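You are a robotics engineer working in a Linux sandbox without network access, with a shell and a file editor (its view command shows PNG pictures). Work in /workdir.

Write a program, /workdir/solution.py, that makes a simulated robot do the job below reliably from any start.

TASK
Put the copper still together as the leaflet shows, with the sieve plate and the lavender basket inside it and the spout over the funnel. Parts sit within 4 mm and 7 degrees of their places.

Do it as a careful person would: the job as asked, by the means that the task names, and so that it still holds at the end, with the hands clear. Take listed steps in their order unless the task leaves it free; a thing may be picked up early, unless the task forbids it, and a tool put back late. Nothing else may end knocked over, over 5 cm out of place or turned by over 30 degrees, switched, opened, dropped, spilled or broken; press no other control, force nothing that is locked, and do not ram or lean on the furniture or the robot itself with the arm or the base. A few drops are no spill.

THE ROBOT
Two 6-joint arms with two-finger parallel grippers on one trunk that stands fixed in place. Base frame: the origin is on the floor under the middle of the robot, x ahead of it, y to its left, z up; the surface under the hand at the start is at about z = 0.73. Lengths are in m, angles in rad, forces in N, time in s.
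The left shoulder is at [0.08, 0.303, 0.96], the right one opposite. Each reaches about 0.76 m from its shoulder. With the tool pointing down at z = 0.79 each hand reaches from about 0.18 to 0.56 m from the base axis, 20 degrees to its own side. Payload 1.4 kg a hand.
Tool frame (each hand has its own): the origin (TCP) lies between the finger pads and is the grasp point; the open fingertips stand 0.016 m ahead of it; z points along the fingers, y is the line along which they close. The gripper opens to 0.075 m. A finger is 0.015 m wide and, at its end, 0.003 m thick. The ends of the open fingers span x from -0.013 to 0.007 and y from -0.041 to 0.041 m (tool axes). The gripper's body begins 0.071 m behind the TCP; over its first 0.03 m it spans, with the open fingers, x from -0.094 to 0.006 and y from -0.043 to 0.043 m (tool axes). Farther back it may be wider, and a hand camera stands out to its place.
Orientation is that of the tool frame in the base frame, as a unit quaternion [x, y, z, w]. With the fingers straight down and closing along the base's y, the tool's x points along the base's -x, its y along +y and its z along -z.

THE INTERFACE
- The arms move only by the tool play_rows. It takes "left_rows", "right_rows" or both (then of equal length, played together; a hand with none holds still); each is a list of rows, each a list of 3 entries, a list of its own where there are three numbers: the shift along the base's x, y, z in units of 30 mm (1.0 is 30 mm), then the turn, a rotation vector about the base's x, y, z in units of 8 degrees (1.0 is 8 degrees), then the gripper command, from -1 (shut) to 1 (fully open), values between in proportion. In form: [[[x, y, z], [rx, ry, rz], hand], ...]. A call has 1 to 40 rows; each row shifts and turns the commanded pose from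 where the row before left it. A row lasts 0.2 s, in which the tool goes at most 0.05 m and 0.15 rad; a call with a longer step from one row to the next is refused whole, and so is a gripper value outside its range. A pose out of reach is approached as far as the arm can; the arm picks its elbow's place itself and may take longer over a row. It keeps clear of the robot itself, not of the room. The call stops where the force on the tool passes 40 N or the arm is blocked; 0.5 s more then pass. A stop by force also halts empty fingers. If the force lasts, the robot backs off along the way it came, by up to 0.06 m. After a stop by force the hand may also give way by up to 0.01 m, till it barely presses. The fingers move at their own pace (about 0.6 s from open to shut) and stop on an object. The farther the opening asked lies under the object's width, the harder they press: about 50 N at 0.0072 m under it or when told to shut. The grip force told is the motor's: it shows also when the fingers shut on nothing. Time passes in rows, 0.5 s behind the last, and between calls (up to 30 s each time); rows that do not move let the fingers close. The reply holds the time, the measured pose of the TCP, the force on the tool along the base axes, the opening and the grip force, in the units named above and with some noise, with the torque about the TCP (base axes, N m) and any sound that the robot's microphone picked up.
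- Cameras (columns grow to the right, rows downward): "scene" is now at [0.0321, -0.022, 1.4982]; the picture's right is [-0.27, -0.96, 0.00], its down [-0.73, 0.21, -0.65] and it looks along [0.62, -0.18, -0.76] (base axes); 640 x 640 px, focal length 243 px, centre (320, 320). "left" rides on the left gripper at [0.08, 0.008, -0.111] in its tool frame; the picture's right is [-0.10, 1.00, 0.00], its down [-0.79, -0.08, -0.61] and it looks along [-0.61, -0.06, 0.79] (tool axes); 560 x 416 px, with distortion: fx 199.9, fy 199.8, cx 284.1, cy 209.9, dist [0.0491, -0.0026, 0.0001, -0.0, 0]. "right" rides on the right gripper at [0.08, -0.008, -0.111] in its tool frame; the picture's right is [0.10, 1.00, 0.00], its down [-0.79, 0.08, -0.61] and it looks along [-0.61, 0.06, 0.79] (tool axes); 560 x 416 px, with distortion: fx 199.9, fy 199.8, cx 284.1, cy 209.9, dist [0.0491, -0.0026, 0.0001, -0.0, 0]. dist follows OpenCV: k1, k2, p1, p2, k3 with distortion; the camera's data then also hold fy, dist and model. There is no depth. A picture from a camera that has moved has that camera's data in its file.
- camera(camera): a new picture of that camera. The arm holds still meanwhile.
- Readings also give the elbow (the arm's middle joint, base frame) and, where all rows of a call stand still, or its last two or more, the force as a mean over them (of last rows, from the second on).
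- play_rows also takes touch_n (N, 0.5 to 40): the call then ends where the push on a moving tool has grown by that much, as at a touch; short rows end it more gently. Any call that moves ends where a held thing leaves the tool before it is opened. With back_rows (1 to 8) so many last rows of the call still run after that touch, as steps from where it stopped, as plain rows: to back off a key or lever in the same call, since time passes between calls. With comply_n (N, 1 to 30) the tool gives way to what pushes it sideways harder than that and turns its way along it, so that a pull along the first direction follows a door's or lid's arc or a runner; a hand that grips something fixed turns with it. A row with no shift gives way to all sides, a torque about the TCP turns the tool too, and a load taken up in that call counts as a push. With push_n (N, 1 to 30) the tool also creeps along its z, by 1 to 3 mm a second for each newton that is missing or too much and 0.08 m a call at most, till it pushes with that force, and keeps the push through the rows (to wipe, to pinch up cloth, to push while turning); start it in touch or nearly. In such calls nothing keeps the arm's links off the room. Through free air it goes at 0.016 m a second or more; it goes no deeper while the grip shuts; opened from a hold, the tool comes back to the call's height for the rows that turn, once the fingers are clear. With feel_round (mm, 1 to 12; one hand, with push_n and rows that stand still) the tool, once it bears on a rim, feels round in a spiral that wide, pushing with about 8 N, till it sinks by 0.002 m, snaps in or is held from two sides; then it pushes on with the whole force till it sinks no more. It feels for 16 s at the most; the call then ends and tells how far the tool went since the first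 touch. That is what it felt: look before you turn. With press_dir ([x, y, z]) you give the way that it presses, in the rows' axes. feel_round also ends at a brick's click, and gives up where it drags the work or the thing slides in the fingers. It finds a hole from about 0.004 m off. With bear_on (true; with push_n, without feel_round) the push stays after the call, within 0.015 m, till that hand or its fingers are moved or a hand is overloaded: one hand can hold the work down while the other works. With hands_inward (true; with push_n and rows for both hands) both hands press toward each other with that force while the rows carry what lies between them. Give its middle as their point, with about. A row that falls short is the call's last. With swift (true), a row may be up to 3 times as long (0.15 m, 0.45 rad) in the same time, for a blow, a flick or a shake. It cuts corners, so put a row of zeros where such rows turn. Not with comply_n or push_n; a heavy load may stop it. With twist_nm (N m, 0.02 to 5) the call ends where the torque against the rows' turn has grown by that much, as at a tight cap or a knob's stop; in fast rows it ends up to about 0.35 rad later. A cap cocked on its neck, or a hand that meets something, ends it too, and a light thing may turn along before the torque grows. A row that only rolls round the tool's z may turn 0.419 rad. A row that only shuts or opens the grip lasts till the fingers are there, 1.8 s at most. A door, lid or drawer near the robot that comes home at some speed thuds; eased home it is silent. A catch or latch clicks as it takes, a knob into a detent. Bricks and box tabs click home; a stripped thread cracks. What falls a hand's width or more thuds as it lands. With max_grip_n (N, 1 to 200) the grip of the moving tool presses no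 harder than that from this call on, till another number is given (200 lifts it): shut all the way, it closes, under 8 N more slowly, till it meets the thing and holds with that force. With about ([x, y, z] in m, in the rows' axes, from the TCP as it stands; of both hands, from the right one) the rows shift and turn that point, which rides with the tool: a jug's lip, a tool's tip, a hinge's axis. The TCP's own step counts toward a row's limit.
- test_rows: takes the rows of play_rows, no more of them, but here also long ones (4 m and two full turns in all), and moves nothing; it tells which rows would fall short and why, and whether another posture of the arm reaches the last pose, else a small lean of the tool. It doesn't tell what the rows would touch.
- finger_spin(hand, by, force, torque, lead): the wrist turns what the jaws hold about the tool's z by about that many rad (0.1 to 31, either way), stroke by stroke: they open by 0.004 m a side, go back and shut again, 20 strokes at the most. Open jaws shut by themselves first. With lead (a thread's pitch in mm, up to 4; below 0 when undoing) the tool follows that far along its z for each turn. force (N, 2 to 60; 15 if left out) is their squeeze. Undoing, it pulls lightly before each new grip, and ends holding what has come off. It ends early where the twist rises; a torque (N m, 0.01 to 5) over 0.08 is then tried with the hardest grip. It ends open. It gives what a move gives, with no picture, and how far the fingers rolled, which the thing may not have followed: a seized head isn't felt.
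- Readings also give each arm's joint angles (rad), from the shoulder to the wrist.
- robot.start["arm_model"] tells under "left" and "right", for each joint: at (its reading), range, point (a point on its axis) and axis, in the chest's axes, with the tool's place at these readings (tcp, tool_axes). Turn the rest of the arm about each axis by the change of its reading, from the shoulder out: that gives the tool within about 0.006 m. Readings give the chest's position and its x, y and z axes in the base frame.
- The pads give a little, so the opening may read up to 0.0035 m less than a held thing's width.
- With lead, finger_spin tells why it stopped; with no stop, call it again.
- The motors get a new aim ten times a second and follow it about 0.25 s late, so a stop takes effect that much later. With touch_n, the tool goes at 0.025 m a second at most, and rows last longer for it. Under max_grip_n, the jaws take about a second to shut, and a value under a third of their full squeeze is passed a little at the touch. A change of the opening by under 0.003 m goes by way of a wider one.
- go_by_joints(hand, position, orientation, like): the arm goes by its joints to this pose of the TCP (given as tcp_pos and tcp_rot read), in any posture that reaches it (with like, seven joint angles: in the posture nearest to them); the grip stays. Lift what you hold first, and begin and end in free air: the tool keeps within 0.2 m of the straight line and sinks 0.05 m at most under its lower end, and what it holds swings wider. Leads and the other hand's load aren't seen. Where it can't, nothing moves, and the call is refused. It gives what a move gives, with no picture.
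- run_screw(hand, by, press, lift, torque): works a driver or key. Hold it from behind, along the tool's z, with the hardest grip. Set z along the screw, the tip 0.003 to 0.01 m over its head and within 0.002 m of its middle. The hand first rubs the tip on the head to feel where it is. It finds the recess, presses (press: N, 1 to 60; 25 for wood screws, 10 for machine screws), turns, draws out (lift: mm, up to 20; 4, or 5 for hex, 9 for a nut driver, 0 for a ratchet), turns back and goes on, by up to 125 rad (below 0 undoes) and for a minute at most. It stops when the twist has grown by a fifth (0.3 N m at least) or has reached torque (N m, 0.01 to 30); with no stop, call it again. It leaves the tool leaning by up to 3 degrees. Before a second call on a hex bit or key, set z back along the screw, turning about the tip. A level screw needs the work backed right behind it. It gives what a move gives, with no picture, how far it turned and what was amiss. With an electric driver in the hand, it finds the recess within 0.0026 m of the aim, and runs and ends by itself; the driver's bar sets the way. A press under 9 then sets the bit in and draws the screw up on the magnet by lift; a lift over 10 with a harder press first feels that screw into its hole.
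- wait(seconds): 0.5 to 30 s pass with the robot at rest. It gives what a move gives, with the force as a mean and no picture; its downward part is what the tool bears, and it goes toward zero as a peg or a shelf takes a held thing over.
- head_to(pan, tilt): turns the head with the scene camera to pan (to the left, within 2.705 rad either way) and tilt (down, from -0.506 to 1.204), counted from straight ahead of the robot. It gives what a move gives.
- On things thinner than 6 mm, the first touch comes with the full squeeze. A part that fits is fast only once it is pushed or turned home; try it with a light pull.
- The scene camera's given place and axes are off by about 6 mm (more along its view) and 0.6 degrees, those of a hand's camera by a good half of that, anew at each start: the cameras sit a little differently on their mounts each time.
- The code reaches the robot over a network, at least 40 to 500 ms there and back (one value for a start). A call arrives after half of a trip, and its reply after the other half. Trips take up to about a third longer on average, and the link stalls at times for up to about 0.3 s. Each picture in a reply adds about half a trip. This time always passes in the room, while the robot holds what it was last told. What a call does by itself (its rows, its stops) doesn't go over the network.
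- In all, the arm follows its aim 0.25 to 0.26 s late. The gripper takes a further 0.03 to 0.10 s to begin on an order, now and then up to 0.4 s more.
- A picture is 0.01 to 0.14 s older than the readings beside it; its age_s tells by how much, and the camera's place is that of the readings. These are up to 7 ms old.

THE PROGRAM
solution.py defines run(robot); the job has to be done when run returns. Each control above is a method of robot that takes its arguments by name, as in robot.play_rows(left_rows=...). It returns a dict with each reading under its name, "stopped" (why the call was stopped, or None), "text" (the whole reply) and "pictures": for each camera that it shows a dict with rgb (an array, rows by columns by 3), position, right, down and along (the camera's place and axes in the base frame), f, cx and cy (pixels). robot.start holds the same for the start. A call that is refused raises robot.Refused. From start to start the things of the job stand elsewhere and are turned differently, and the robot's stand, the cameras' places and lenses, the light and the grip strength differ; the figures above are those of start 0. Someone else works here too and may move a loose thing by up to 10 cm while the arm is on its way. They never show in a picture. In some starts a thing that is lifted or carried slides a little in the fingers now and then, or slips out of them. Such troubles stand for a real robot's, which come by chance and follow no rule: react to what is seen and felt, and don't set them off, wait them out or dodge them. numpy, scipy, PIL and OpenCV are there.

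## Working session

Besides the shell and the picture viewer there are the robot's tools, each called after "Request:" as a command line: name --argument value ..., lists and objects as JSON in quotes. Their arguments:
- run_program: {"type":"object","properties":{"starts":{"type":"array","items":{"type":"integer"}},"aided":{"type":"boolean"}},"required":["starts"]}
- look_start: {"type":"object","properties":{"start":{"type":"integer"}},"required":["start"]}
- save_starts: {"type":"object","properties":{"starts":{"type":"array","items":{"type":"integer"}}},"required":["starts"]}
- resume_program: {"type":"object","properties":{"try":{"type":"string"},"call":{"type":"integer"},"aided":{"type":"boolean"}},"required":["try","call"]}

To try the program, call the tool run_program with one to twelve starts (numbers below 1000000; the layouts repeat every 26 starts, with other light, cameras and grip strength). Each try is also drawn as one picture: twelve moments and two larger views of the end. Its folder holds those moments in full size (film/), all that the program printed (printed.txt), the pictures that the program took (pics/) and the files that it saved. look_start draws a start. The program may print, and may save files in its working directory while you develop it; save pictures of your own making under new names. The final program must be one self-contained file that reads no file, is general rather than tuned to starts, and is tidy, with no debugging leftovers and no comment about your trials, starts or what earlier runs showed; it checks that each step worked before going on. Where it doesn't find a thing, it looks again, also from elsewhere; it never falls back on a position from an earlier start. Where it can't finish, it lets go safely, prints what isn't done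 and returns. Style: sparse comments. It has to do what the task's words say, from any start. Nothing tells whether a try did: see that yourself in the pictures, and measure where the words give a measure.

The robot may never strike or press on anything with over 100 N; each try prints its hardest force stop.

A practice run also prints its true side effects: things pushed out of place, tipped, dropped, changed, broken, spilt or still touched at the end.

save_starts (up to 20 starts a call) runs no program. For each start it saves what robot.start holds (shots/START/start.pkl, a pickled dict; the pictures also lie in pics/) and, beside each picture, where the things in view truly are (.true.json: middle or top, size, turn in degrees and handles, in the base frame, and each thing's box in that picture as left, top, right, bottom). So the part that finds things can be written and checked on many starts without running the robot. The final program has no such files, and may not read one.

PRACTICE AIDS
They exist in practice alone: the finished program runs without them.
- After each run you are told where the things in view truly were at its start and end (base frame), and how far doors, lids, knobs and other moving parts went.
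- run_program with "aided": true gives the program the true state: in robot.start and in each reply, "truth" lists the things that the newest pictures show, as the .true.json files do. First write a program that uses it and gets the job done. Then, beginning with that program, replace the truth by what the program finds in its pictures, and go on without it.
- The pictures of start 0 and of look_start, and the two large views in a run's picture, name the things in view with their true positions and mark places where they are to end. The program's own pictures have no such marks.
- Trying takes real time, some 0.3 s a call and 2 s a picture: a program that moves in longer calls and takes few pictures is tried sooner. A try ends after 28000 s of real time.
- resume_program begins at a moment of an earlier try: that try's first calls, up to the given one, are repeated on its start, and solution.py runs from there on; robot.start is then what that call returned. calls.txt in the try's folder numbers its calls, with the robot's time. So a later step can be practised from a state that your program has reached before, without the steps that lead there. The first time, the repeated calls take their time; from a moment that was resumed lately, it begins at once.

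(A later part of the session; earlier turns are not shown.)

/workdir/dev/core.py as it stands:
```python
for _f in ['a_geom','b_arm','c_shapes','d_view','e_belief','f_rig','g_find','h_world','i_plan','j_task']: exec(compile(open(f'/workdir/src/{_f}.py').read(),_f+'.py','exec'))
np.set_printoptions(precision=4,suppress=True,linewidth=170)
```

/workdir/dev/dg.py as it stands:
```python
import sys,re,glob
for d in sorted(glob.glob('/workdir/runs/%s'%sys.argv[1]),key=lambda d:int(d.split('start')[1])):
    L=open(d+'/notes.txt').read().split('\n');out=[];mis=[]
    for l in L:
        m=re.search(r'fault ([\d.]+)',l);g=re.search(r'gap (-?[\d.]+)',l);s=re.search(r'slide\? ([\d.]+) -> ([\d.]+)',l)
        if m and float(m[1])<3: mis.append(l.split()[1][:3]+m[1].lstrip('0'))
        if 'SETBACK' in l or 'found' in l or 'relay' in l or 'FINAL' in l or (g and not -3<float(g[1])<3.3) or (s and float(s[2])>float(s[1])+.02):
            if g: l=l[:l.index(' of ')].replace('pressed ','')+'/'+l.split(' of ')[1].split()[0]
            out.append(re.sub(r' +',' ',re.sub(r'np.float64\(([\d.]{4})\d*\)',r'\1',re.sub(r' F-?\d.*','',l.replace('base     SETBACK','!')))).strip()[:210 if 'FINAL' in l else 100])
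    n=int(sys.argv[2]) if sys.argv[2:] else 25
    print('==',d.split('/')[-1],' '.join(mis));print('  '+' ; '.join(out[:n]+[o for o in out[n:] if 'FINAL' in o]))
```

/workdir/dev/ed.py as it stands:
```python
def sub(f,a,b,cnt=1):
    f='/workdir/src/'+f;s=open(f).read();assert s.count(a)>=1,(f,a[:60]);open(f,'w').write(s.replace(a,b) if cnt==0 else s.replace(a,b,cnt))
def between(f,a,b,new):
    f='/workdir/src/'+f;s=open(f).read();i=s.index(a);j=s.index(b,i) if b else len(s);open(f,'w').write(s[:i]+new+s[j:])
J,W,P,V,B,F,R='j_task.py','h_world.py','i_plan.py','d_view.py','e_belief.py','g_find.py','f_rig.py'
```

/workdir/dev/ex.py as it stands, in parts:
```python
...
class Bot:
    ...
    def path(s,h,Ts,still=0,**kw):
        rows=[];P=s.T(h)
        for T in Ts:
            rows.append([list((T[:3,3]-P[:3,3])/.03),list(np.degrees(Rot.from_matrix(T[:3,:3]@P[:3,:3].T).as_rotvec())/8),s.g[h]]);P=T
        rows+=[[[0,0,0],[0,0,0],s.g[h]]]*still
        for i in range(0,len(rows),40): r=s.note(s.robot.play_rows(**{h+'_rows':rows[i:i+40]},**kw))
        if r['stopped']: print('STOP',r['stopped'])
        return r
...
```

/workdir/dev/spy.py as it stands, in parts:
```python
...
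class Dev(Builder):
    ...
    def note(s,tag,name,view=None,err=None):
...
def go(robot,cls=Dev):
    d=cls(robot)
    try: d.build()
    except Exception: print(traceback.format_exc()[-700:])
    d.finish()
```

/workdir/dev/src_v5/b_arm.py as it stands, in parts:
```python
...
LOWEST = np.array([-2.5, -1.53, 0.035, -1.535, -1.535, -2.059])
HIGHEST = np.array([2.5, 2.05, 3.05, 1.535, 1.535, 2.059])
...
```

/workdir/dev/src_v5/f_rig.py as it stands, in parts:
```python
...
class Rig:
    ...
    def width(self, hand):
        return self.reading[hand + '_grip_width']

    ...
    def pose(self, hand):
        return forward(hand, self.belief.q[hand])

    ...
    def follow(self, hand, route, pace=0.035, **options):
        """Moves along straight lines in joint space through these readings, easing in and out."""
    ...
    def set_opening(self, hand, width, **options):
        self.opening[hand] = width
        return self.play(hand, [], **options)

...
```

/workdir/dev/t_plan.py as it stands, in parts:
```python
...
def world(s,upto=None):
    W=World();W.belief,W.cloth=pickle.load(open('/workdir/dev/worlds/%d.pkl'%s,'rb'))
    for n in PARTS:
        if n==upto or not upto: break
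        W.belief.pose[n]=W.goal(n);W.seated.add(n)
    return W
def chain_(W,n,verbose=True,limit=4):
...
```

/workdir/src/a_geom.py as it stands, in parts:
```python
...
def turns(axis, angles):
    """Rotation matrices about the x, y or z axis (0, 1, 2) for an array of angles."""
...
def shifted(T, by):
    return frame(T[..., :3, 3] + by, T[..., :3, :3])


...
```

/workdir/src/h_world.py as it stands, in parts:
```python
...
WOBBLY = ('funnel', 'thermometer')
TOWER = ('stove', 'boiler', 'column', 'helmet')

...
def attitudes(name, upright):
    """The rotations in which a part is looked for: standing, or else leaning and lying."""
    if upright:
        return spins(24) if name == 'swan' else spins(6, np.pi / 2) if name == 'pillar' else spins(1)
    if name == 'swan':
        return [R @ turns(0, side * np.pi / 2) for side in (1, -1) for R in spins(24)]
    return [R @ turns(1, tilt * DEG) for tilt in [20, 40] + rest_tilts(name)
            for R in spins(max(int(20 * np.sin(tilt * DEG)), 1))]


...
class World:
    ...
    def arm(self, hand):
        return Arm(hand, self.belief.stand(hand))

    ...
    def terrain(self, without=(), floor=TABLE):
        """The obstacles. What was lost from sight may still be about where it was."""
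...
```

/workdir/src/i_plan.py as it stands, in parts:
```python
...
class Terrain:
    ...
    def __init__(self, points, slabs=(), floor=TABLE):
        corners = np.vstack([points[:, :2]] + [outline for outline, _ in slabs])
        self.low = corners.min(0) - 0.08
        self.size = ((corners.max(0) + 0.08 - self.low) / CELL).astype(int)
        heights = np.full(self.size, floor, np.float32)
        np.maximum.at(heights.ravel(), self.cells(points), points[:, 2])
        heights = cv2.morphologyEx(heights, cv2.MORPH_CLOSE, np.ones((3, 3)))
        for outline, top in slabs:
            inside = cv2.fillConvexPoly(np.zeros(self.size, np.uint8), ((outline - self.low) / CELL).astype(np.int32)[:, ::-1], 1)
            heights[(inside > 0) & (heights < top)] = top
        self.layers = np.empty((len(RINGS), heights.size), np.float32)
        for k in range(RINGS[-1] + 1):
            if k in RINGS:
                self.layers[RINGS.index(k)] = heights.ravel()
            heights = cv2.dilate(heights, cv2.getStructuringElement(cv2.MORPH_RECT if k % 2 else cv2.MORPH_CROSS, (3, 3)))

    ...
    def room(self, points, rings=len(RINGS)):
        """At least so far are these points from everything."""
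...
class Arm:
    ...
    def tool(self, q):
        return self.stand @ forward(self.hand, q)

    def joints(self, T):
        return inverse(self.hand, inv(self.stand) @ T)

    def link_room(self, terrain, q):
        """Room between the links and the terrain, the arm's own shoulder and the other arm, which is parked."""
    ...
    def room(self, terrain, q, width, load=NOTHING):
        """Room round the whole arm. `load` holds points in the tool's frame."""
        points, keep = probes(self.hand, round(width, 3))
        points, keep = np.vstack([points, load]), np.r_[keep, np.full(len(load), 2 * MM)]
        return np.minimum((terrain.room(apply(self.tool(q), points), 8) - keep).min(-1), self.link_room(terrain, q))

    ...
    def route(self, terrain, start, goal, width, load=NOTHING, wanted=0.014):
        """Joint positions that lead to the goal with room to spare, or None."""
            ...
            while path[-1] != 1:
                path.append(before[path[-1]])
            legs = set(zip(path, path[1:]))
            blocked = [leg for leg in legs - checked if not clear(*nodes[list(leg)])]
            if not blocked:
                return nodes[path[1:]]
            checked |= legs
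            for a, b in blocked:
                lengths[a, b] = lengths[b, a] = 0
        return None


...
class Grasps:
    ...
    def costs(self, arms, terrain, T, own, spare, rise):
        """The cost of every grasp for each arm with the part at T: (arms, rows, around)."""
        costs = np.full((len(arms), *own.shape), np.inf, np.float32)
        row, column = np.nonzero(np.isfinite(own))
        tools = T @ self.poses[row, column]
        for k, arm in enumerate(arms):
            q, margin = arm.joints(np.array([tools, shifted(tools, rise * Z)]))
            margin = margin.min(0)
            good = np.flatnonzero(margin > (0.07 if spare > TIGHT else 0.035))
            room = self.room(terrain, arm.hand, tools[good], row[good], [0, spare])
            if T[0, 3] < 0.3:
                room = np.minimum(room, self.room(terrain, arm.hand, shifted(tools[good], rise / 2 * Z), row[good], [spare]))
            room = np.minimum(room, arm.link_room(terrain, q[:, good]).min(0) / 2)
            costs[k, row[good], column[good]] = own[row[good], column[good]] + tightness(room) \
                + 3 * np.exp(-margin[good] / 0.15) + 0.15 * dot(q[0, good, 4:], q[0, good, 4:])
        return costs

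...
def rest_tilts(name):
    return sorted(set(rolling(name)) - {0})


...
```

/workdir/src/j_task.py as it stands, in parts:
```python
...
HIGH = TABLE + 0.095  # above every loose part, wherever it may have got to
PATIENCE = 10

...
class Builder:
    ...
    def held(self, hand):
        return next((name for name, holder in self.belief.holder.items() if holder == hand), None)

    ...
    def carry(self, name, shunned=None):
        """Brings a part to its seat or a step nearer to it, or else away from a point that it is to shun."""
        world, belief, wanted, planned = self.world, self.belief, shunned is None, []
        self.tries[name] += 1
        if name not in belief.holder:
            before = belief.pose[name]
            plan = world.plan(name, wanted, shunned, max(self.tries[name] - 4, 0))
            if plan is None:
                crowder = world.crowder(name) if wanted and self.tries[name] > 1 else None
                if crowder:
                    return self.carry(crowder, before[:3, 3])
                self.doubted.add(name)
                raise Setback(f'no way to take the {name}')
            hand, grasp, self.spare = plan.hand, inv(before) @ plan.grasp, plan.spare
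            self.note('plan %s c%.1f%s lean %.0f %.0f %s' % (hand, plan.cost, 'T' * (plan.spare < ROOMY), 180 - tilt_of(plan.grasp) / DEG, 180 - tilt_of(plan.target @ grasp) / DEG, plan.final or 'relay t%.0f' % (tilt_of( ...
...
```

View /workdir/pics/a.png

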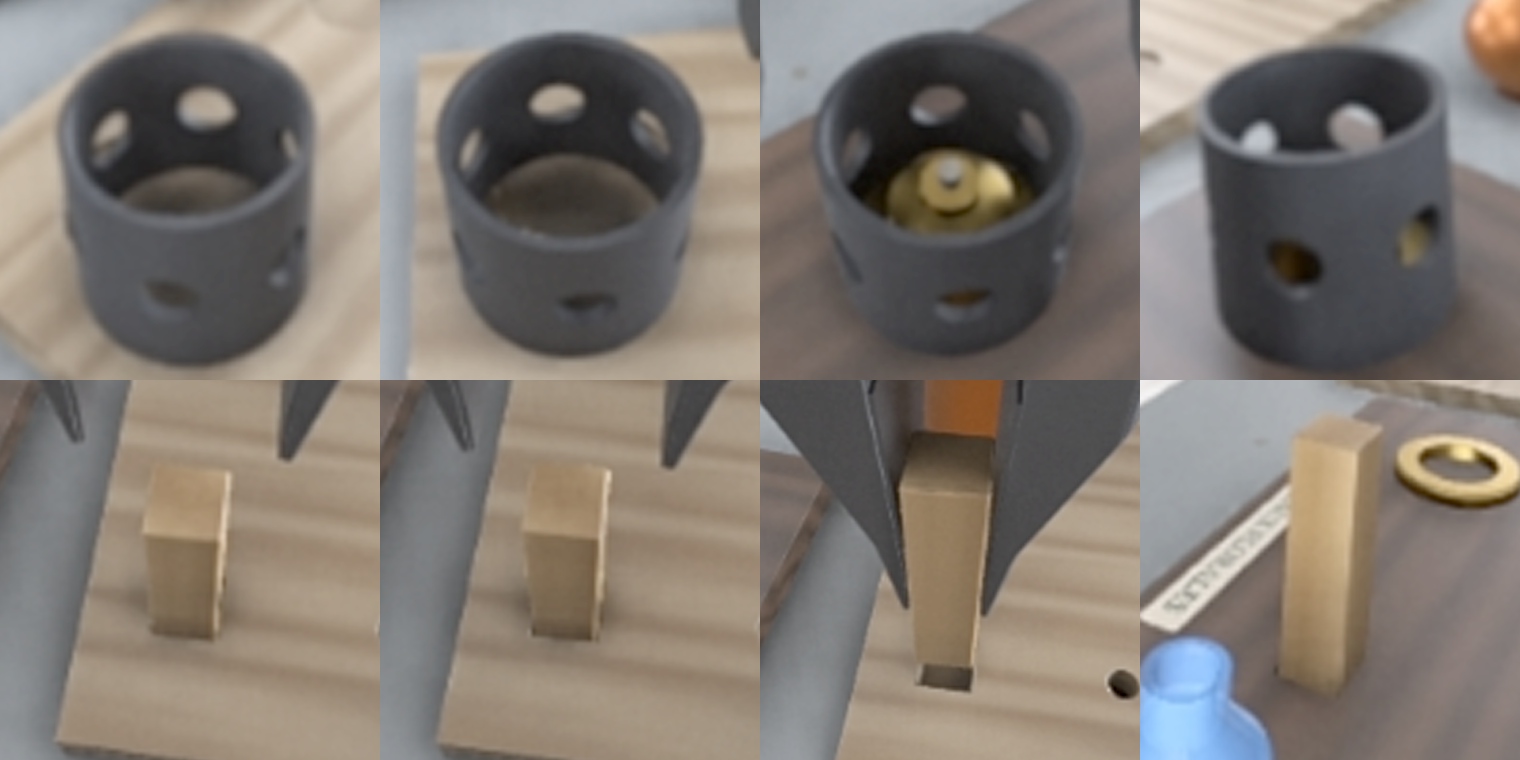

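```bash
cd /workdir/dev; cat /tmp/f2.txt | tail -n +41; grep -c NONE /tmp/f1.txt /tmp/f2.txt; grep -n ' basket\| base ' ../runs/024_start22/notes.txt | cut -c1-200; grep -n "left the tool" ../runs/0*/calls.txt | cut -c1-220 | head -20
```

```text
/tmp/f1.txt:0
/tmp/f2.txt:0
3: 35 flask    inspect   F1 -0 0 w52 | flas 0.74/62 base 0.76/221 | abs t90 b-t -1.3 -2.6 -0.8 t90.1
9: 48 flask    over      e5.4 -0.6 27.7 r1.3 F0 -1 1 w33 | flas 0.81/68 base 0.73/108 | abs t89 b-t -1.0 -4.1 -1.3 t89.9
10: 50 flask    near      e-1.7 -2.3 17.9 r0.9 F-0 -1 -0 w33 | flas 0.82/68 base 0.35/81 | abs t90 b-t -1.1 -3.8 -1.1 t90.7
13: 60 flask    left      F-0 -0 -0 w50 | flas 0.82/70 base 0.72/104 | abs t90 b-t -0.4 -3.7 -1.6 t91.4
14: 62 flask    inspect   F0 0 1 w50 | flas 0.82/64 base 0.80/190 | abs t90 b-t -0.7 -3.7 -1.2 t90.7
17: 65 flask    inspect   F-1 1 -0 w35 | flas 0.84/54 base 0.78/152 | abs t90 b-t -0.6 -4.0 -0.9 t89.7
18: 67 flask    inspect   F1 -0 -0 w35 | flas 0.82/59 base 0.74/268 | abs t90 b-t -0.4 -3.9 -1.3 t89.7
20: 69 flask    hover     e-2.3 -1.3 47.1 r1.4 F-0 1 1 w35 | flas 0.84/69 base 0.80/36 | abs t90 b-t -0.6 -4.0 -1.2 t89.5
21: 74 flask    at grasp  e0.7 0.9 5.3 r0.7 F0 0 0 w35 | flas 0.85/87 base 0.74/27 | abs t90 b-t -0.6 -3.9 -1.1 t89.5
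23: 78 flask    lifted    F1 -1 -1 w17 | flas 0.83/72 base 0.80/26 | abs t90 b-t -1.2 -3.5 -1.3 t88.5
24: 80 flask    over      e-1.5 -0.8 36.4 r1.4 F-0 0 0 w17 | flas 0.75/72 base 0.76/151 | true 3 -98 59 t2 b-t 0.4 0.3 0.5 t1.4
25: 82 flask    near      e1.9 0.4 24.6 r0.4 F-0 0 1 w17 | flas 0.73/72 base 0.75/142 | true 6 -97 48 t1 b-t 0.3 0.4 -0.3 t0.3
26: 86 flask    near      e0.1 -0.1 14.2 r0.4 F0 0 -0 w17 | flas 0.76/72 base 0.69/145 | true 4 -98 37 t1 b-t 0.5 0.8 0.2 t0.4
29: 92 flask    down      e-0.3 -1.2 0.4 r0.3 F-1 1 2 w17 | flas 0.70/47 base 0.68/150 | true 4 -98 23 t1 b-t -0.1 -0.1 0.4 t0.2
30: 96 flask    left      F1 -0 -1 w39 | flas 0.73/72 base 0.72/120 | true 4 -98 23 t0 b-t -0.3 0.4 0.0 t0.2
31: 98 flask    inspect   F-3 -0 -1 w39 | flas 0.77/52 base 0.77/220 | true 4 -98 23 t0 b-t -0.4 0.4 0.1 t0.6
34:101 pillar   inspect   F-1 -0 -0 w36 | pill 0.58/64 base 0.77/251 | abs t0 b-t 0.5 -3.8 0.7 t0.1
36:103 pillar   hover     e1.2 0.9 69.5 r0.6 F0 0 -2 w36 | pill 0.63/64 base 0.77/269 | abs t0 b-t 0.7 -3.7 0.5 t0.1
37:108 pillar   at grasp  e-2.2 -0.2 5.5 r0.3 F0 1 -0 w36 | pill 0.63/95 base 0.79/234 | abs t0 b-t 1.0 -3.6 0.5 t0.2
39:112 pillar   lifted    F0 0 -0 w17 | pill 0.70/97 base 0.76/264 | abs t0 b-t -0.7 -3.5 -1.4 t0.9
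40:114 pillar   over      e2.6 -0.1 37.3 r0.6 F-2 -1 0 w17 | pill 0.73/97 base 0.76/351 | true 3 -36 71 t1 b-t 1.0 0.5 -1.7 t0.6
41:116 pillar   near      e-0.8 -2.5 33.3 r3.7 F-2 0 -0 w17 | pill 0.74/97 base 0.77/337 | true 1 -36 66 t3 b-t 1.1 0.5 -0.7 t3.6
42:120 pillar   near      e-3.5 -3.1 20.0 r4.0 F0 1 -1 w17 | pill 0.72/97 base 0.78/325 | true -2 -36 53 t4 b-t 1.7 0.2 -1.0 t4.0
45:131 pillar   down      e-1.0 -0.0 -1.3 r1.2 F0 1 2 w17 | pill 0.70/81 base 0.76/309 | true 1 -35 32 t1 b-t 0.3 0.4 -1.3 t1.2
46:135 pillar   left      F0 1 -1 w39 | pill 0.75/65 base 0.78/336 | true 1 -35 32 t0 b-t -0.7 -0.0 -0.3 t0.8
47:137 pillar   inspect   F2 0 0 w39 | pill 0.76/92 base 0.74/237 | true 1 -35 32 t0 b-t 0.0 0.3 0.0 t0.2
50:140 burner   inspect   F-1 1 0 w48 | burn 0.58/64 base 0.76/223 | abs t0 b-t -1.0 -4.2 -0.3 t0.0
52:142 burner   hover     e2.8 -2.5 46.9 r0.5 F-0 1 0 w48 | burn 0.65/94 base 0.78/193 | abs t0 b-t -1.1 -4.2 -0.2 t0.0
53:146 burner   at grasp  e-1.8 0.1 7.6 r0.5 F-0 1 0 w48 | burn 0.64/110 base 0.73/107 | abs t0 b-t -1.1 -4.2 -0.2 t0.0
55:151 burner   lifted    F1 -0 -1 w29 | burn 0.59/95 base 0.76/137 | abs t1 b-t -1.1 -3.9 0.4 t0.3
56:153 burner   over      e0.5 -2.0 33.5 r1.0 F-1 0 -1 w29 | burn 0.61/95 base 0.72/178 | true -4 83 54 t1 b-t 0.5 0.1 0.4 t1.0
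57:155 burner   near      e-0.3 0.9 25.5 r0.6 F-1 1 -0 w29 | burn 0.65/95 base 0.70/166 | true -4 86 46 t1 b-t 0.0 -0.1 0.4 t0.6
58:159 burner   near      e0.9 0.6 15.2 r0.2 F1 -0 1 w29 | burn 0.68/95 base 0.69/156 | true -3 86 36 t0 b-t 0.0 -0.5 0.1 t0.2
61:165 burner   down      e-0.5 -0.4 0.6 r0.5 F-1 1 -1 w29 | burn 0.63/78 base 0.68/149 | true -5 85 21 t0 b-t 0.8 -0.3 0.5 t0.5
62:169 burner   left      F0 0 0 w42 | burn 0.61/81 base 0.69/166 | true -5 85 21 t0 b-t 0.6 -0.4 -0.0 t1.7
63:171 burner   inspect   F1 -1 0 w42 | burn 0.58/61 base 0.76/273 | true -5 85 21 t0 b-t 0.6 -0.5 -0.2 t3.0
83:216 stove    inspect   F-2 0 -0 w75 | stov 0.65/135 base 0.72/203 | abs t0 b-t -0.8 -5.0 -0.2 t0.1
85:218 stove    hover     e1.4 -1.9 38.6 r0.9 F1 -1 0 w75 | stov 0.69/177 base 0.78/123 | abs t0 b-t -0.9 -5.0 -0.2 t0.0
86:223 stove    at grasp  e-1.2 0.3 6.2 r0.6 F-0 0 0 w75 | stov 0.62/199 base 0.77/106 | abs t0 b-t -0.9 -5.0 -0.2 t0.1
88:227 stove    lifted    F-0 1 -2 w57 | stov 0.65/219 base 0.76/112 | abs t1 b-t -1.0 -4.6 0.0 t0.7
89:229 stove    over      e4.4 1.8 58.7 r0.9 F-1 1 -1 w57 | stov 0.61/219 base 0.71/264 | true 0 87 88 t1 b-t 0.4 0.0 -0.4 t0.9
90:231 stove    near      e0.4 0.5 28.6 r0.3 F1 1 -0 w57 | stov 0.57/219 base 0.74/211 | true -4 85 57 t1 b-t 0.6 0.4 0.5 t0.2
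91:235 stove    near      e0.1 -0.9 14.9 r0.1 F-0 0 -1 w57 | stov 0.58/219 base 0.75/216 | true -4 84 44 t0 b-t 0.3 -0.0 -0.1 t0.1
94:241 stove    down      e-0.9 -0.4 0.2 r0.4 F-1 0 3 w57 | stov 0.59/184 base 0.70/222 | true -5 84 29 t0 b-t 0.4 0.4 0.1 t0.4
95:245 stove    left      F0 0 -0 w75 | stov 0.67/192 base 0.73/243 | true -5 84 29 t0 b-t 0.7 0.1 -0.1 t0.4
96:247 stove    inspect   F-0 1 0 w75 | stov 0.68/161 base 0.81/124 | true -5 84 29 t0 b-t 0.4 0.2 0.3 t0.1
192:501 basket   plan left c7.4 lean 4 30 True
193:503 basket   inspect   F-2 -2 -0 w30 | bask 0.75/107 | abs t27 b-t -1.3 -4.7 -0.8 t27.0
194:505 basket   inspect   F1 0 -0 w30 | bask 0.75/89 colu 0.44/45 | abs t27 b-t -1.1 -4.5 -0.8 t26.8
195:505 basket   fault 105.03
196:507 basket   hover     e-1.4 1.4 37.2 r0.6 F-0 -1 1 w30 | bask 0.76/127 | abs t27 b-t -1.2 -4.5 -0.8 t26.8
197:511 basket   at grasp  e-0.5 -0.9 7.3 r0.5 F-0 0 0 w30 | bask 0.75/146 | abs t27 b-t -1.3 -4.5 -0.8 t26.8
198:514 basket   shut 11.1 of 12.0 e-0.3 -1.4 -0.6 r0.3
199:516 basket   lifted    F1 0 -1 w11 | bask 0.75/125 | abs t27 b-t -1.6 -4.4 -1.4 t27.2
200:517 base     SETBACK the basket slipped out of the fingers
201:520 basket   search    F1 -0 1 w30 | colu 0.62/187
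202:522 basket   search    F-0 -1 0 w30 | colu 0.52/64
203:524 basket   search    F0 0 -1 w30 | 
204:524 basket   found {'basket': (np.float64(0.6627145829266796), np.float64(0.6624500510316741), 0.5)}
205:524 basket   plan left c18.2 lean 20 10 relay t90
206:526 basket   inspect   F-0 0 1 w52 | bask 0.54/60 | abs t117 b-t -2.0 -4.6 -1.3 t117.6
207:528 basket   inspect   F-0 -0 1 w52 | bask 0.72/76 colu 0.52/62 | abs t117 b-t -1.9 -4.6 0.0 t117.4
208:528 basket   fault 51.32
209:530 basket   hover     e-1.8 -1.0 51.2 r0.9 F-1 0 -1 w52 | bask 0.66/58 colu 0.47/81 | abs t117 b-t -1.8 -4.8 -0.1 t117.5
210:534 basket   at grasp  e-0.5 -1.0 7.2 r0.4 F0 -0 0 w52 | bask 0.76/70 | abs t117 b-t -1.7 -4.9 -0.1 t117.4
211:537 basket   shut 33.5 of 34.4 e-0.7 0.7 -1.0 r0.3
212:539 basket   lifted    F1 1 -1 w34 | bask 0.67/52 colu 0.35/47 | true 27 97 -94 t117 b-t -0.1 -1.0 0.2 t117.7
213:539 base     SETBACK no clear way for the left arm
214:541 basket   over      e0.4 0.0 44.2 r0.5 F1 -0 1 w34 | bask 0.72/52 colu 0.38/52 | true 30 97 -87 t116 b-t 0.2 -1.1 -0.6 t116.9
215:543 basket   near      e3.2 -0.7 30.4 r0.9 F-0 0 -0 w34 | bask 0.70/52 colu 0.32/38 | true 33 96 -101 t116 b-t 0.1 -0.9 -0.4 t116.8 LOW column 0.32/38
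216:547 basket   aligned   e-0.9 0.7 7.0 r0.3 F-2 0 -0 w34
217:550 basket   pressed gap -1.1 of 2.9 3.8/-0.1 0.5/-0.3 -1.1/1.6 F-1 -0 2 w34
218:554 basket   left      F0 -1 -0 w47 | bask 0.68/61 colu 0.37/48 | abs t116 b-t -1.9 -4.9 -1.5 t117.2
219:556 basket   inspect   F1 0 -0 w47 | bask 0.72/75 colu 0.49/63 | abs t116 b-t -2.3 -5.1 -0.3 t116.8
220:556 basket   fault 51.42
221:556 basket   plan left c23.7 lean 20 10 relay t90
222:558 basket   inspect   F0 -0 -0 w52 | bask 0.52/62 | abs t116 b-t -2.3 -4.5 -0.8 t117.0
223:560 basket   inspect   F-0 -0 -0 w52 | bask 0.69/74 colu 0.46/63 | abs t116 b-t -2.2 -4.6 -0.3 t116.3
224:560 basket   fault 51.50
225:562 basket   hover     e-3.3 -0.9 51.5 r1.2 F-0 0 0 w52 | bask 0.69/58 colu 0.60/76 | abs t116 b-t -2.1 -4.8 -0.5 t116.5
226:567 basket   at grasp  e1.0 -1.2 6.4 r0.6 F-1 -0 -0 w52 | bask 0.72/69 | abs t116 b-t -2.1 -4.9 -0.5 t116.5
227:569 basket   shut 33.7 of 34.4 e-2.8 -1.1 0.2 r0.3
228:571 basket   lifted    F0 0 0 w34 | bask 0.73/49 colu 0.33/48 | true 27 99 -95 t117 b-t 0.2 -0.6 0.4 t117.1
229:572 base     SETBACK the left arm: stopped in row 30 (left hand): the held thing left the tool; the commanded pose is now the measured one
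230:573 base     SETBACK the basket slipped out of the fingers
231:576 basket   search    F-0 -0 -0 w30 | 
232:578 basket   search    F0 -1 -1 w30 | colu 0.45/41
233:580 basket   search    F-0 0 -0 w30 | colu 0.30/41 LOW column 0.30/41
234:580 basket   found {'basket': (np.float64(0.5234482922354468), np.float64(0.5677493171822554), 0.56)}
235:580 basket   plan left c10.1 lean 30 30 True
236:582 basket   inspect   F-1 1 0 w30 | bask 0.72/93 | abs t0 b-t -1.9 -2.6 2.2 t0.0
237:582 basket   fault 81.19
238:584 basket   hover     e1.5 -1.3 37.7 r0.4 F1 -2 -1 w30 | bask 0.71/141 | abs t0 b-t -2.6 -1.1 3.7 t0.0
239:589 basket   at grasp  e-0.9 -1.1 6.7 r0.3 F0 0 0 w30 | bask 0.68/148 | abs t0 b-t -2.5 -1.2 3.3 t0.0
240:591 basket   shut 10.9 of 12.0 e-1.4 0.3 -0.4 r0.1
241:593 basket   lifted    F-1 -1 -1 w11 | bask 0.73/126 | abs t1 b-t -3.4 -0.8 1.9 t0.4
242:595 basket   over      e3.1 -5.9 55.2 r0.6 F1 -0 -1 w11 | bask 0.67/126 colu 0.59/212 | true 6 -7 70 t0 b-t -2.5 1.3 2.2 t0.6
243:597 basket   near      e-0.5 1.5 48.0 r0.5 F-0 -0 0 w11 | bask 0.68/126 colu 0.59/176 | true 3 0 63 t1 b-t -2.8 1.6 2.0 t0.4
244:602 basket   near      e0.5 0.5 36.7 r0.3 F-1 -0 0 w11 | bask 0.68/126 colu 0.58/174 | true 3 -1 52 t1 b-t -2.0 1.7 1.7 t0.2
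245:604 basket   aligned   e0.7 0.6 30.1 r0.4 F0 -0 -1 w11
246:607 basket   pressed gap 29.1 of 28.2 29.6/1.8 29.4/2.2 29.1/2.9 F1 -1 4 w11
247:610 basket   near      e-4.7 3.4 52.3 r5.7 F-0 0 -0 w11 | bask 0.69/124 colu 0.60/167 | true -1 2 67 t6 b-t -1.7 0.4 2.2 t5.7
248:614 basket   near      e-2.3 2.1 37.0 r5.0 F1 0 0 w11 | bask 0.70/125 colu 0.56/168 | true 1 0 52 t6 b-t -1.6 1.2 1.9 t5.0
249:616 basket   aligned   e0.4 0.1 31.8 r0.7 F-0 -0 -0 w11
250:625 basket   pressed gap 0.8 of 28.2 27.9/-0.0 25.7/-0.2 20.6/-0.3 12.9/0.5 5.9/0.2 3.1/-0.5 2.1/2.0 1.9/3.1 |0.8/3.0 F1 -0 3 w11
251:626 basket   slide? 0.51 -> 0.41 [ 1.  -0.7 -0.4 -0.9 -1.3 -0. ] F1 -0 3 w11
252:626 basket   down      e0.7 -1.4 0.8 r0.4 F1 -0 3 w11 | bask 0.51/38 colu 0.59/193 | true 1 0 17 t1 b-t -0.6 -0.6 0.8 t0.3
253:630 basket   left      F1 -0 0 w21 | bask 0.59/56 colu 0.62/203 | true 0 -1 17 t0 b-t 0.0 1.0 0.2 t0.2
254:632 basket   inspect   F-1 1 0 w21 | bask 0.46/49 colu 0.59/170 | true 0 -1 17 t0 b-t 0.2 0.8 -0.1 t0.5
255:632 basket   fault 0.21
```

```bash
cd /workdir/dev; export OMP_NUM_THREADS=1 OPENBLAS_NUM_THREADS=1; grep NOROUTE /tmp/f1.txt /tmp/f2.txt | cut -c1-100; cat > t_route.py <<'E'
from t_plan import *
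cases=[]
old=Arm.route
def spyroute(self,ter,a,b,w,load=NOTHING,**k):
    r=old(self,ter,a,b,w,load,**k)
    if r is None: cases.append((self,ter,a,b,w,load))
    return r
Arm.route=spyroute
for f in ('1_2_basket','2_0_column'):
    s,n,T=pickle.load(open('/tmp/fall_%s.pkl'%f,'rb'));W=world(s,n);W.belief.pose[n]=T;print(chain_(W,n,True,1))
pickle.dump(cases,open('/tmp/routes.pkl','wb'))
for A,ter,a,b,w,load in cases: print(A.hand,a.round(2),b.round(2),A.room(ter,np.array([a,b]),w,load),A.link_room(ter,np.array([a,b])),len(load))
print(LOWEST,HIGHEST)
E
python t_route.py; cat ../src/b_arm.py
```

```text
/tmp/f1.txt:1_2 L6 baske t118 [0.3  0.18]  bask w34 r>t90 c17 l18,10 NOROUTE 16s; bask w12 r c10 l40
/tmp/f2.txt:2_0 L15 colum t180 [0.32 0.06]  colu w42 l>t89 c13 l50,41 NOROUTE 23s; colu w42 l c5 l19
 bask w34 r>t90 c17 l18,10 NOROUTE 16s; LOOP
 colu w42 l>t89 c13 l50,41 NOROUTE 23s; LOOP
right [1.12 1.02 1.11 0.7  0.09 0.26] [ 0.21  0.27  2.63  0.21  0.18 -1.79] [0.0158 0.0185] [0.0158 0.025 ] 60
left [ 0.1  -0.45  2.05  1.3   0.    0.  ] [-0.89  0.39  2.71 -0.75  0.34  0.32] [0.025  0.0026] [0.025 0.025] 0
left [-0.89  0.39  2.71 -0.75  0.34  0.32] [ 0.82  0.67  2.24  0.28 -0.7   1.53] [0.0026 0.0181] [0.025 0.025] 164
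[-2.5   -1.53   0.035 -1.535 -1.535 -2.059] [2.5   2.05  3.05  1.535 1.535 2.059]


# ---------------------------------------------------------------- the arms

HANDS = {'left': 1, 'right': -1}
DOWN = np.diag([-1.0, 1.0, -1.0])
UPPER_ARM, FOREARM, WRIST, TOOL = 0.264, np.array([0.245, 0, 0.06]), 0.074, np.array([0.044, 0, 0.1663])
LOWEST = np.array([-2.5, -1.53, 0.035, -1.535, -1.535, -2.059])
HIGHEST = np.array([2.5, 2.05, 3.05, 1.535, 1.535, 2.059])
OPEN = 0.075


def other(hand):
    return 'left' if hand == 'right' else 'right'


def root(hand):
    return np.array([0.06, 0.3 * HANDS[hand], 0.96])


def chain(hand, q):
    """For joint angles (..., 6): a point on each joint's axis, the axes and the tool's pose."""
    swing = turns(2, q[..., 0])
    shoulder = root(hand) + 0.02 * swing[..., 0]
    elbow = shoulder + UPPER_ARM * (swing @ turns(1, q[..., 1]))[..., 2]
    pitch = elbow + swing @ turns(1, q[..., 1] + q[..., 2] - np.pi / 2) @ FOREARM
    link = swing @ turns(1, q[..., 1:4].sum(-1) - np.pi)
    wrist = pitch - WRIST * link[..., 2]
    flange = link @ turns(0, q[..., 4])
    R = flange @ turns(2, q[..., 5]) @ DOWN
    points = np.stack([root(hand) + 0 * wrist, shoulder, elbow, pitch, wrist, wrist], -2)
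    axes = np.stack([swing[..., 2], swing[..., 1], swing[..., 1], swing[..., 1], link[..., 0], flange[..., 2]], -2)
    return points, axes, frame(wrist + R @ TOOL, R)


def forward(hand, q):
    return chain(hand, q)[2]


def inverse(hand, T):
    """Joint angles for tool poses (..., 4, 4) and how far they are from the nearest limit (below 0: out of reach)."""
    wrist = T[..., :3, 3] - T[..., :3, :3] @ TOOL - root(hand)
    swing = np.arctan2(wrist[..., 1], wrist[..., 0])
    M = turns(2, -swing) @ T[..., :3, :3] @ DOWN
    pitch = np.arctan2(M[..., 0, 2], M[..., 2, 2])
    r = np.hypot(wrist[..., 0], wrist[..., 1]) - 0.02 + WRIST * np.sin(pitch)
    z = wrist[..., 2] + WRIST * np.cos(pitch)
    fore = norm(FOREARM)
    cosine = (r * r + z * z - UPPER_ARM ** 2 - fore ** 2) / (2 * UPPER_ARM * fore)
    bend = np.arccos(np.clip(cosine, -1, 1))
    shoulder = np.arctan2(r, z) - np.arctan2(fore * np.sin(bend), UPPER_ARM + fore * np.cos(bend))
    elbow = bend + np.arctan2(FOREARM[2], FOREARM[0])
    q = np.stack([swing, shoulder, elbow, pitch + np.pi - shoulder - elbow,
                  -np.arcsin(np.clip(M[..., 1, 2], -1, 1)), np.arctan2(M[..., 1, 0], M[..., 1, 1])], -1)
    return q, np.minimum(np.minimum(q - LOWEST, HIGHEST - q).min(-1), (bend - 0.25) / 2)


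def sag(hand, q):
    """Gravity's torque on joints 2 to 6, one column each."""
    points, axes, T = chain(hand, q)
    torque = dot(cross(points[4] + T[:3, :3] @ (0.01, 0, 0.06) - points, -Z), axes)
    for j, mass in enumerate((0.6, 0.5, 0.3)):
        torque[:j + 2] += mass * dot(cross(points[j + 1:j + 3].mean(0) - points, -Z), axes)[:j + 2]
    return np.diag(torque)[:, 1:]


def pointing(azimuth, lean):
    """The tool leaning away from straight down towards an azimuth, its fingers closing level."""
    return turns(2, azimuth) @ turns(1, -np.asarray(lean)) @ DOWN


def camera_mount(side):
    axes = np.array([[-0.0973 * side, 0.9953, 0], [-0.7877, -0.0769 * side, -0.6113], [-0.6084, -0.0597 * side, 0.7914]])
    u, _, v = np.linalg.svd(axes.T)
    return frame((0.080, 0.008 * side, -0.1113), u @ v)


MOUNT = {hand: camera_mount(side) for hand, side in HANDS.items()}
```

```bash
cd /workdir/dev; export OMP_NUM_THREADS=1 OPENBLAS_NUM_THREADS=1; python - <<'E'
from t_plan import *
for A,ter,a,b,w,load in pickle.load(open('/tmp/routes.pkl','rb')):
    for wanted in (.014,.008,.004):
        t=time.time();r=A.route(ter,a,b,w,load,wanted);print(wanted,None if r is None else len(r),'%.0f'%(time.time()-t),end=' | ')
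    print()
    T=A.tool(a if len(load) else b);up=shifted(T,np.outer(np.arange(0,.12,.01),Z));q,m=A.joints(up);print(T[:3,3],m.round(2),A.room(ter,q,w,load)*1e3,A.link_room(ter,q)*1e3,sep='\n')
E
```

```text
0.014 None 3 | 0.008 3 2 | 0.004 3 3 | 
[0.2986 0.1663 0.7844]
[0.31 0.3  0.3  0.29 0.28 0.27 0.26 0.24 0.23 0.21 0.19 0.17]
[15.8176 12.4306  9.6363  7.4685  5.955   5.1163  4.9642  5.5007  2.1046 -2.0572 -5.6024 -8.4811]
[15.8176 12.4306  9.6363  7.4685  5.955   5.1163  4.9642  5.5007  2.1046 -2.0572 -5.6024 -8.4811]
0.014 None 4 | 0.008 None 6 | 0.004 None 6 | 
[0.3169 0.0662 0.7751]
[0.34 0.34 0.35 0.36 0.36 0.38 0.39 0.41 0.42 0.44 0.46 0.49]
[  2.5894  -7.4106 -10.4571 -10.4571 -10.4571 -10.5291 -10.5291  -8.4861   1.5139  11.5139  20.4049  25.    ]
[25. 25. 25. 25. 25. 25. 25. 25. 25. 25. 25. 25.]
0.014 None 5 | 0.008 None 6 | 0.004 None 7 | 
[0.3169 0.0662 0.7751]
[0.34 0.34 0.35 0.36 0.36 0.38 0.39 0.41 0.42 0.44 0.46 0.49]
[  2.5894  -7.4106 -10.4571 -10.4571 -10.4571 -10.5291 -10.5291  -8.4861   1.5139  11.5139  20.4049  25.    ]
[25. 25. 25. 25. 25. 25. 25. 25. 25. 25. 25. 25.]
```

```bash
cd /workdir/dev; python - <<'E'
from ed import *
sub(P,'''            if T[0, 3] < 0.3:
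                room = np.minimum(room, self.room(terrain, arm.hand, shifted(tools[good], rise / 2 * Z), row[good], [spare]))
''','''            if T[0, 3] < 0.38:
                low, high = (self.room(terrain, arm.hand, shifted(tools[good], up * Z), row[good], [spare]) for up in (0.015, 0.04))
                room = np.minimum(room, np.minimum(low, np.maximum(high, -MM)))
''')
sub(P,'''                lengths[a, b] = lengths[b, a] = 0
        return None
''','''                lengths[a, b] = lengths[b, a] = 0
        return self.route(terrain, start, goal, width, load, wanted / 2) if wanted > 0.01 and terrain.floor == TABLE else None
''')
sub(P,"        self.low = corners.min(0) - 0.08\n","        self.low, self.floor = corners.min(0) - 0.08, floor\n")
sub(J,'max(self.tries[name] - 4, 0))','2 * max(self.tries[name] - 3, 0))')
sub(J,'PATIENCE = 10','PATIENCE = 14')
sub(W,'''    return [R @ turns(1, tilt * DEG) for tilt in [20, 40] + rest_tilts(name)
            for R''','''    return [R @ turns(1, tilt * DEG) for tilt in [20, 40] + rest_tilts(name)[:-1 if name in REVERSIBLE else None]
            for R''')
sub(W,"TOWER = (","REVERSIBLE = ('stove', 'pillar')\nTOWER = (")
E
cat >> spy.py <<'E'
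class Dropper(Dev):
    """practice only: lets go of some parts half way, to exercise the recovery"""
    def __init__(s,robot,names):
        super().__init__(robot);s.rng=np.random.default_rng(int(robot.start['pictures']['scene']['rgb'].sum()));s.todo=set(names(s.rng));follow=s.rig.follow
        def f(hand,route,*a,**k):
            n=s.held(hand)
            if n not in s.todo: return follow(hand,route,*a,**k)
            s.todo.discard(n);q=s.belief.q[hand];follow(hand,[q+(route[0]-q)*s.rng.uniform(.15,.7)])
            s.note('DROP at %s'%s.belief.world(n)[:3,3].round(2),n);s.rig.set_opening(hand,min(s.rig.width(hand)+.03,OPEN),still=4);s.rig.set_opening(hand,0,still=5)
            return follow(hand,route,*a,**k)
        s.rig.follow=f
E
sed -i "s/if 'SETBACK' in l or/if 'DROP' in l or 'LOST' in l or 'SETBACK' in l or/" dg.py
cat > ../solution.py <<'E'
import sys,os; os.environ['OMP_NUM_THREADS']=os.environ['OPENBLAS_NUM_THREADS']='1'; sys.path.insert(0,'/workdir/dev')
from spy import *
def run(robot): go(robot,lambda r:Dropper(r,lambda g:g.choice(list(PARTS),5,False)))
E
export OMP_NUM_THREADS=1 OPENBLAS_NUM_THREADS=1; (python t_plan.py 23 8 > /tmp/p1.txt &) ; python t_route.py; sleep 30; cat /tmp/p1.txt
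```

```text
23 flas w34 r>t90 c14 l7,10 17s;Traceback (most recent call last):
  File "/workdir/dev/t_route.py", line 10, in <module>
    s,n,T=pickle.load(open('/tmp/fall_%s.pkl'%f,'rb'));W=world(s,n);W.belief.pose[n]=T;print(chain_(W,n,True,1))
                                                                                             ~~~~~~^^^^^^^^^^^^
  File "/workdir/dev/t_plan.py", line 22, in chain_
    r1=A.route(full,q[h],a,o);r2=A.route(ter,a2,b,w,ld);q[h]=b;q[other(h)]=PARK[other(h)]
                                 ~~~~~~~^^^^^^^^^^^^^^^
  File "/workdir/dev/t_route.py", line 5, in spyroute
    r=old(self,ter,a,b,w,load,**k)
  File "i_plan.py", line 136, in route
TypeError: spyroute() takes from 5 to 6 positional arguments but 7 were given
```

```bash
cd /workdir/dev; export OMP_NUM_THREADS=1 OPENBLAS_NUM_THREADS=1; sed -i 's/load=NOTHING,\*\*k)/load=NOTHING,*k)/; s/w,load,\*\*k)/w,load,*k)/' t_route.py; python t_route.py; cat /tmp/p1.txt
```

```text
 bask w34 r>t90 c17 l18,10 24s; LOOP
 colu w42 l>t89 c14 l50,41 19s; LOOP
[-2.5   -1.53   0.035 -1.535 -1.535 -2.059] [2.5   2.05  3.05  1.535 1.535 2.059]
23 flas w34 r>t90 c14 l7,10 17s;
```

```bash
sleep 45; cat /tmp/p1.txt; pgrep -af t_plan
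```

```text
23 flas w34 r>t90 c14 l7,10 17s;
```

```bash
sleep 30; cat /tmp/p1.txt; pgrep -af t_plan
```

```text
23 flas w34 r>t90 c14 l7,10 17s;
 8 buck w57 r>t0 c9 l30,30 31s; colu w42 l>t0 c13 l60,60 4s; swan w9 r>t4 c40 l36,39 66s; swan w18 r>t4 c25 l56,56 34s;
```

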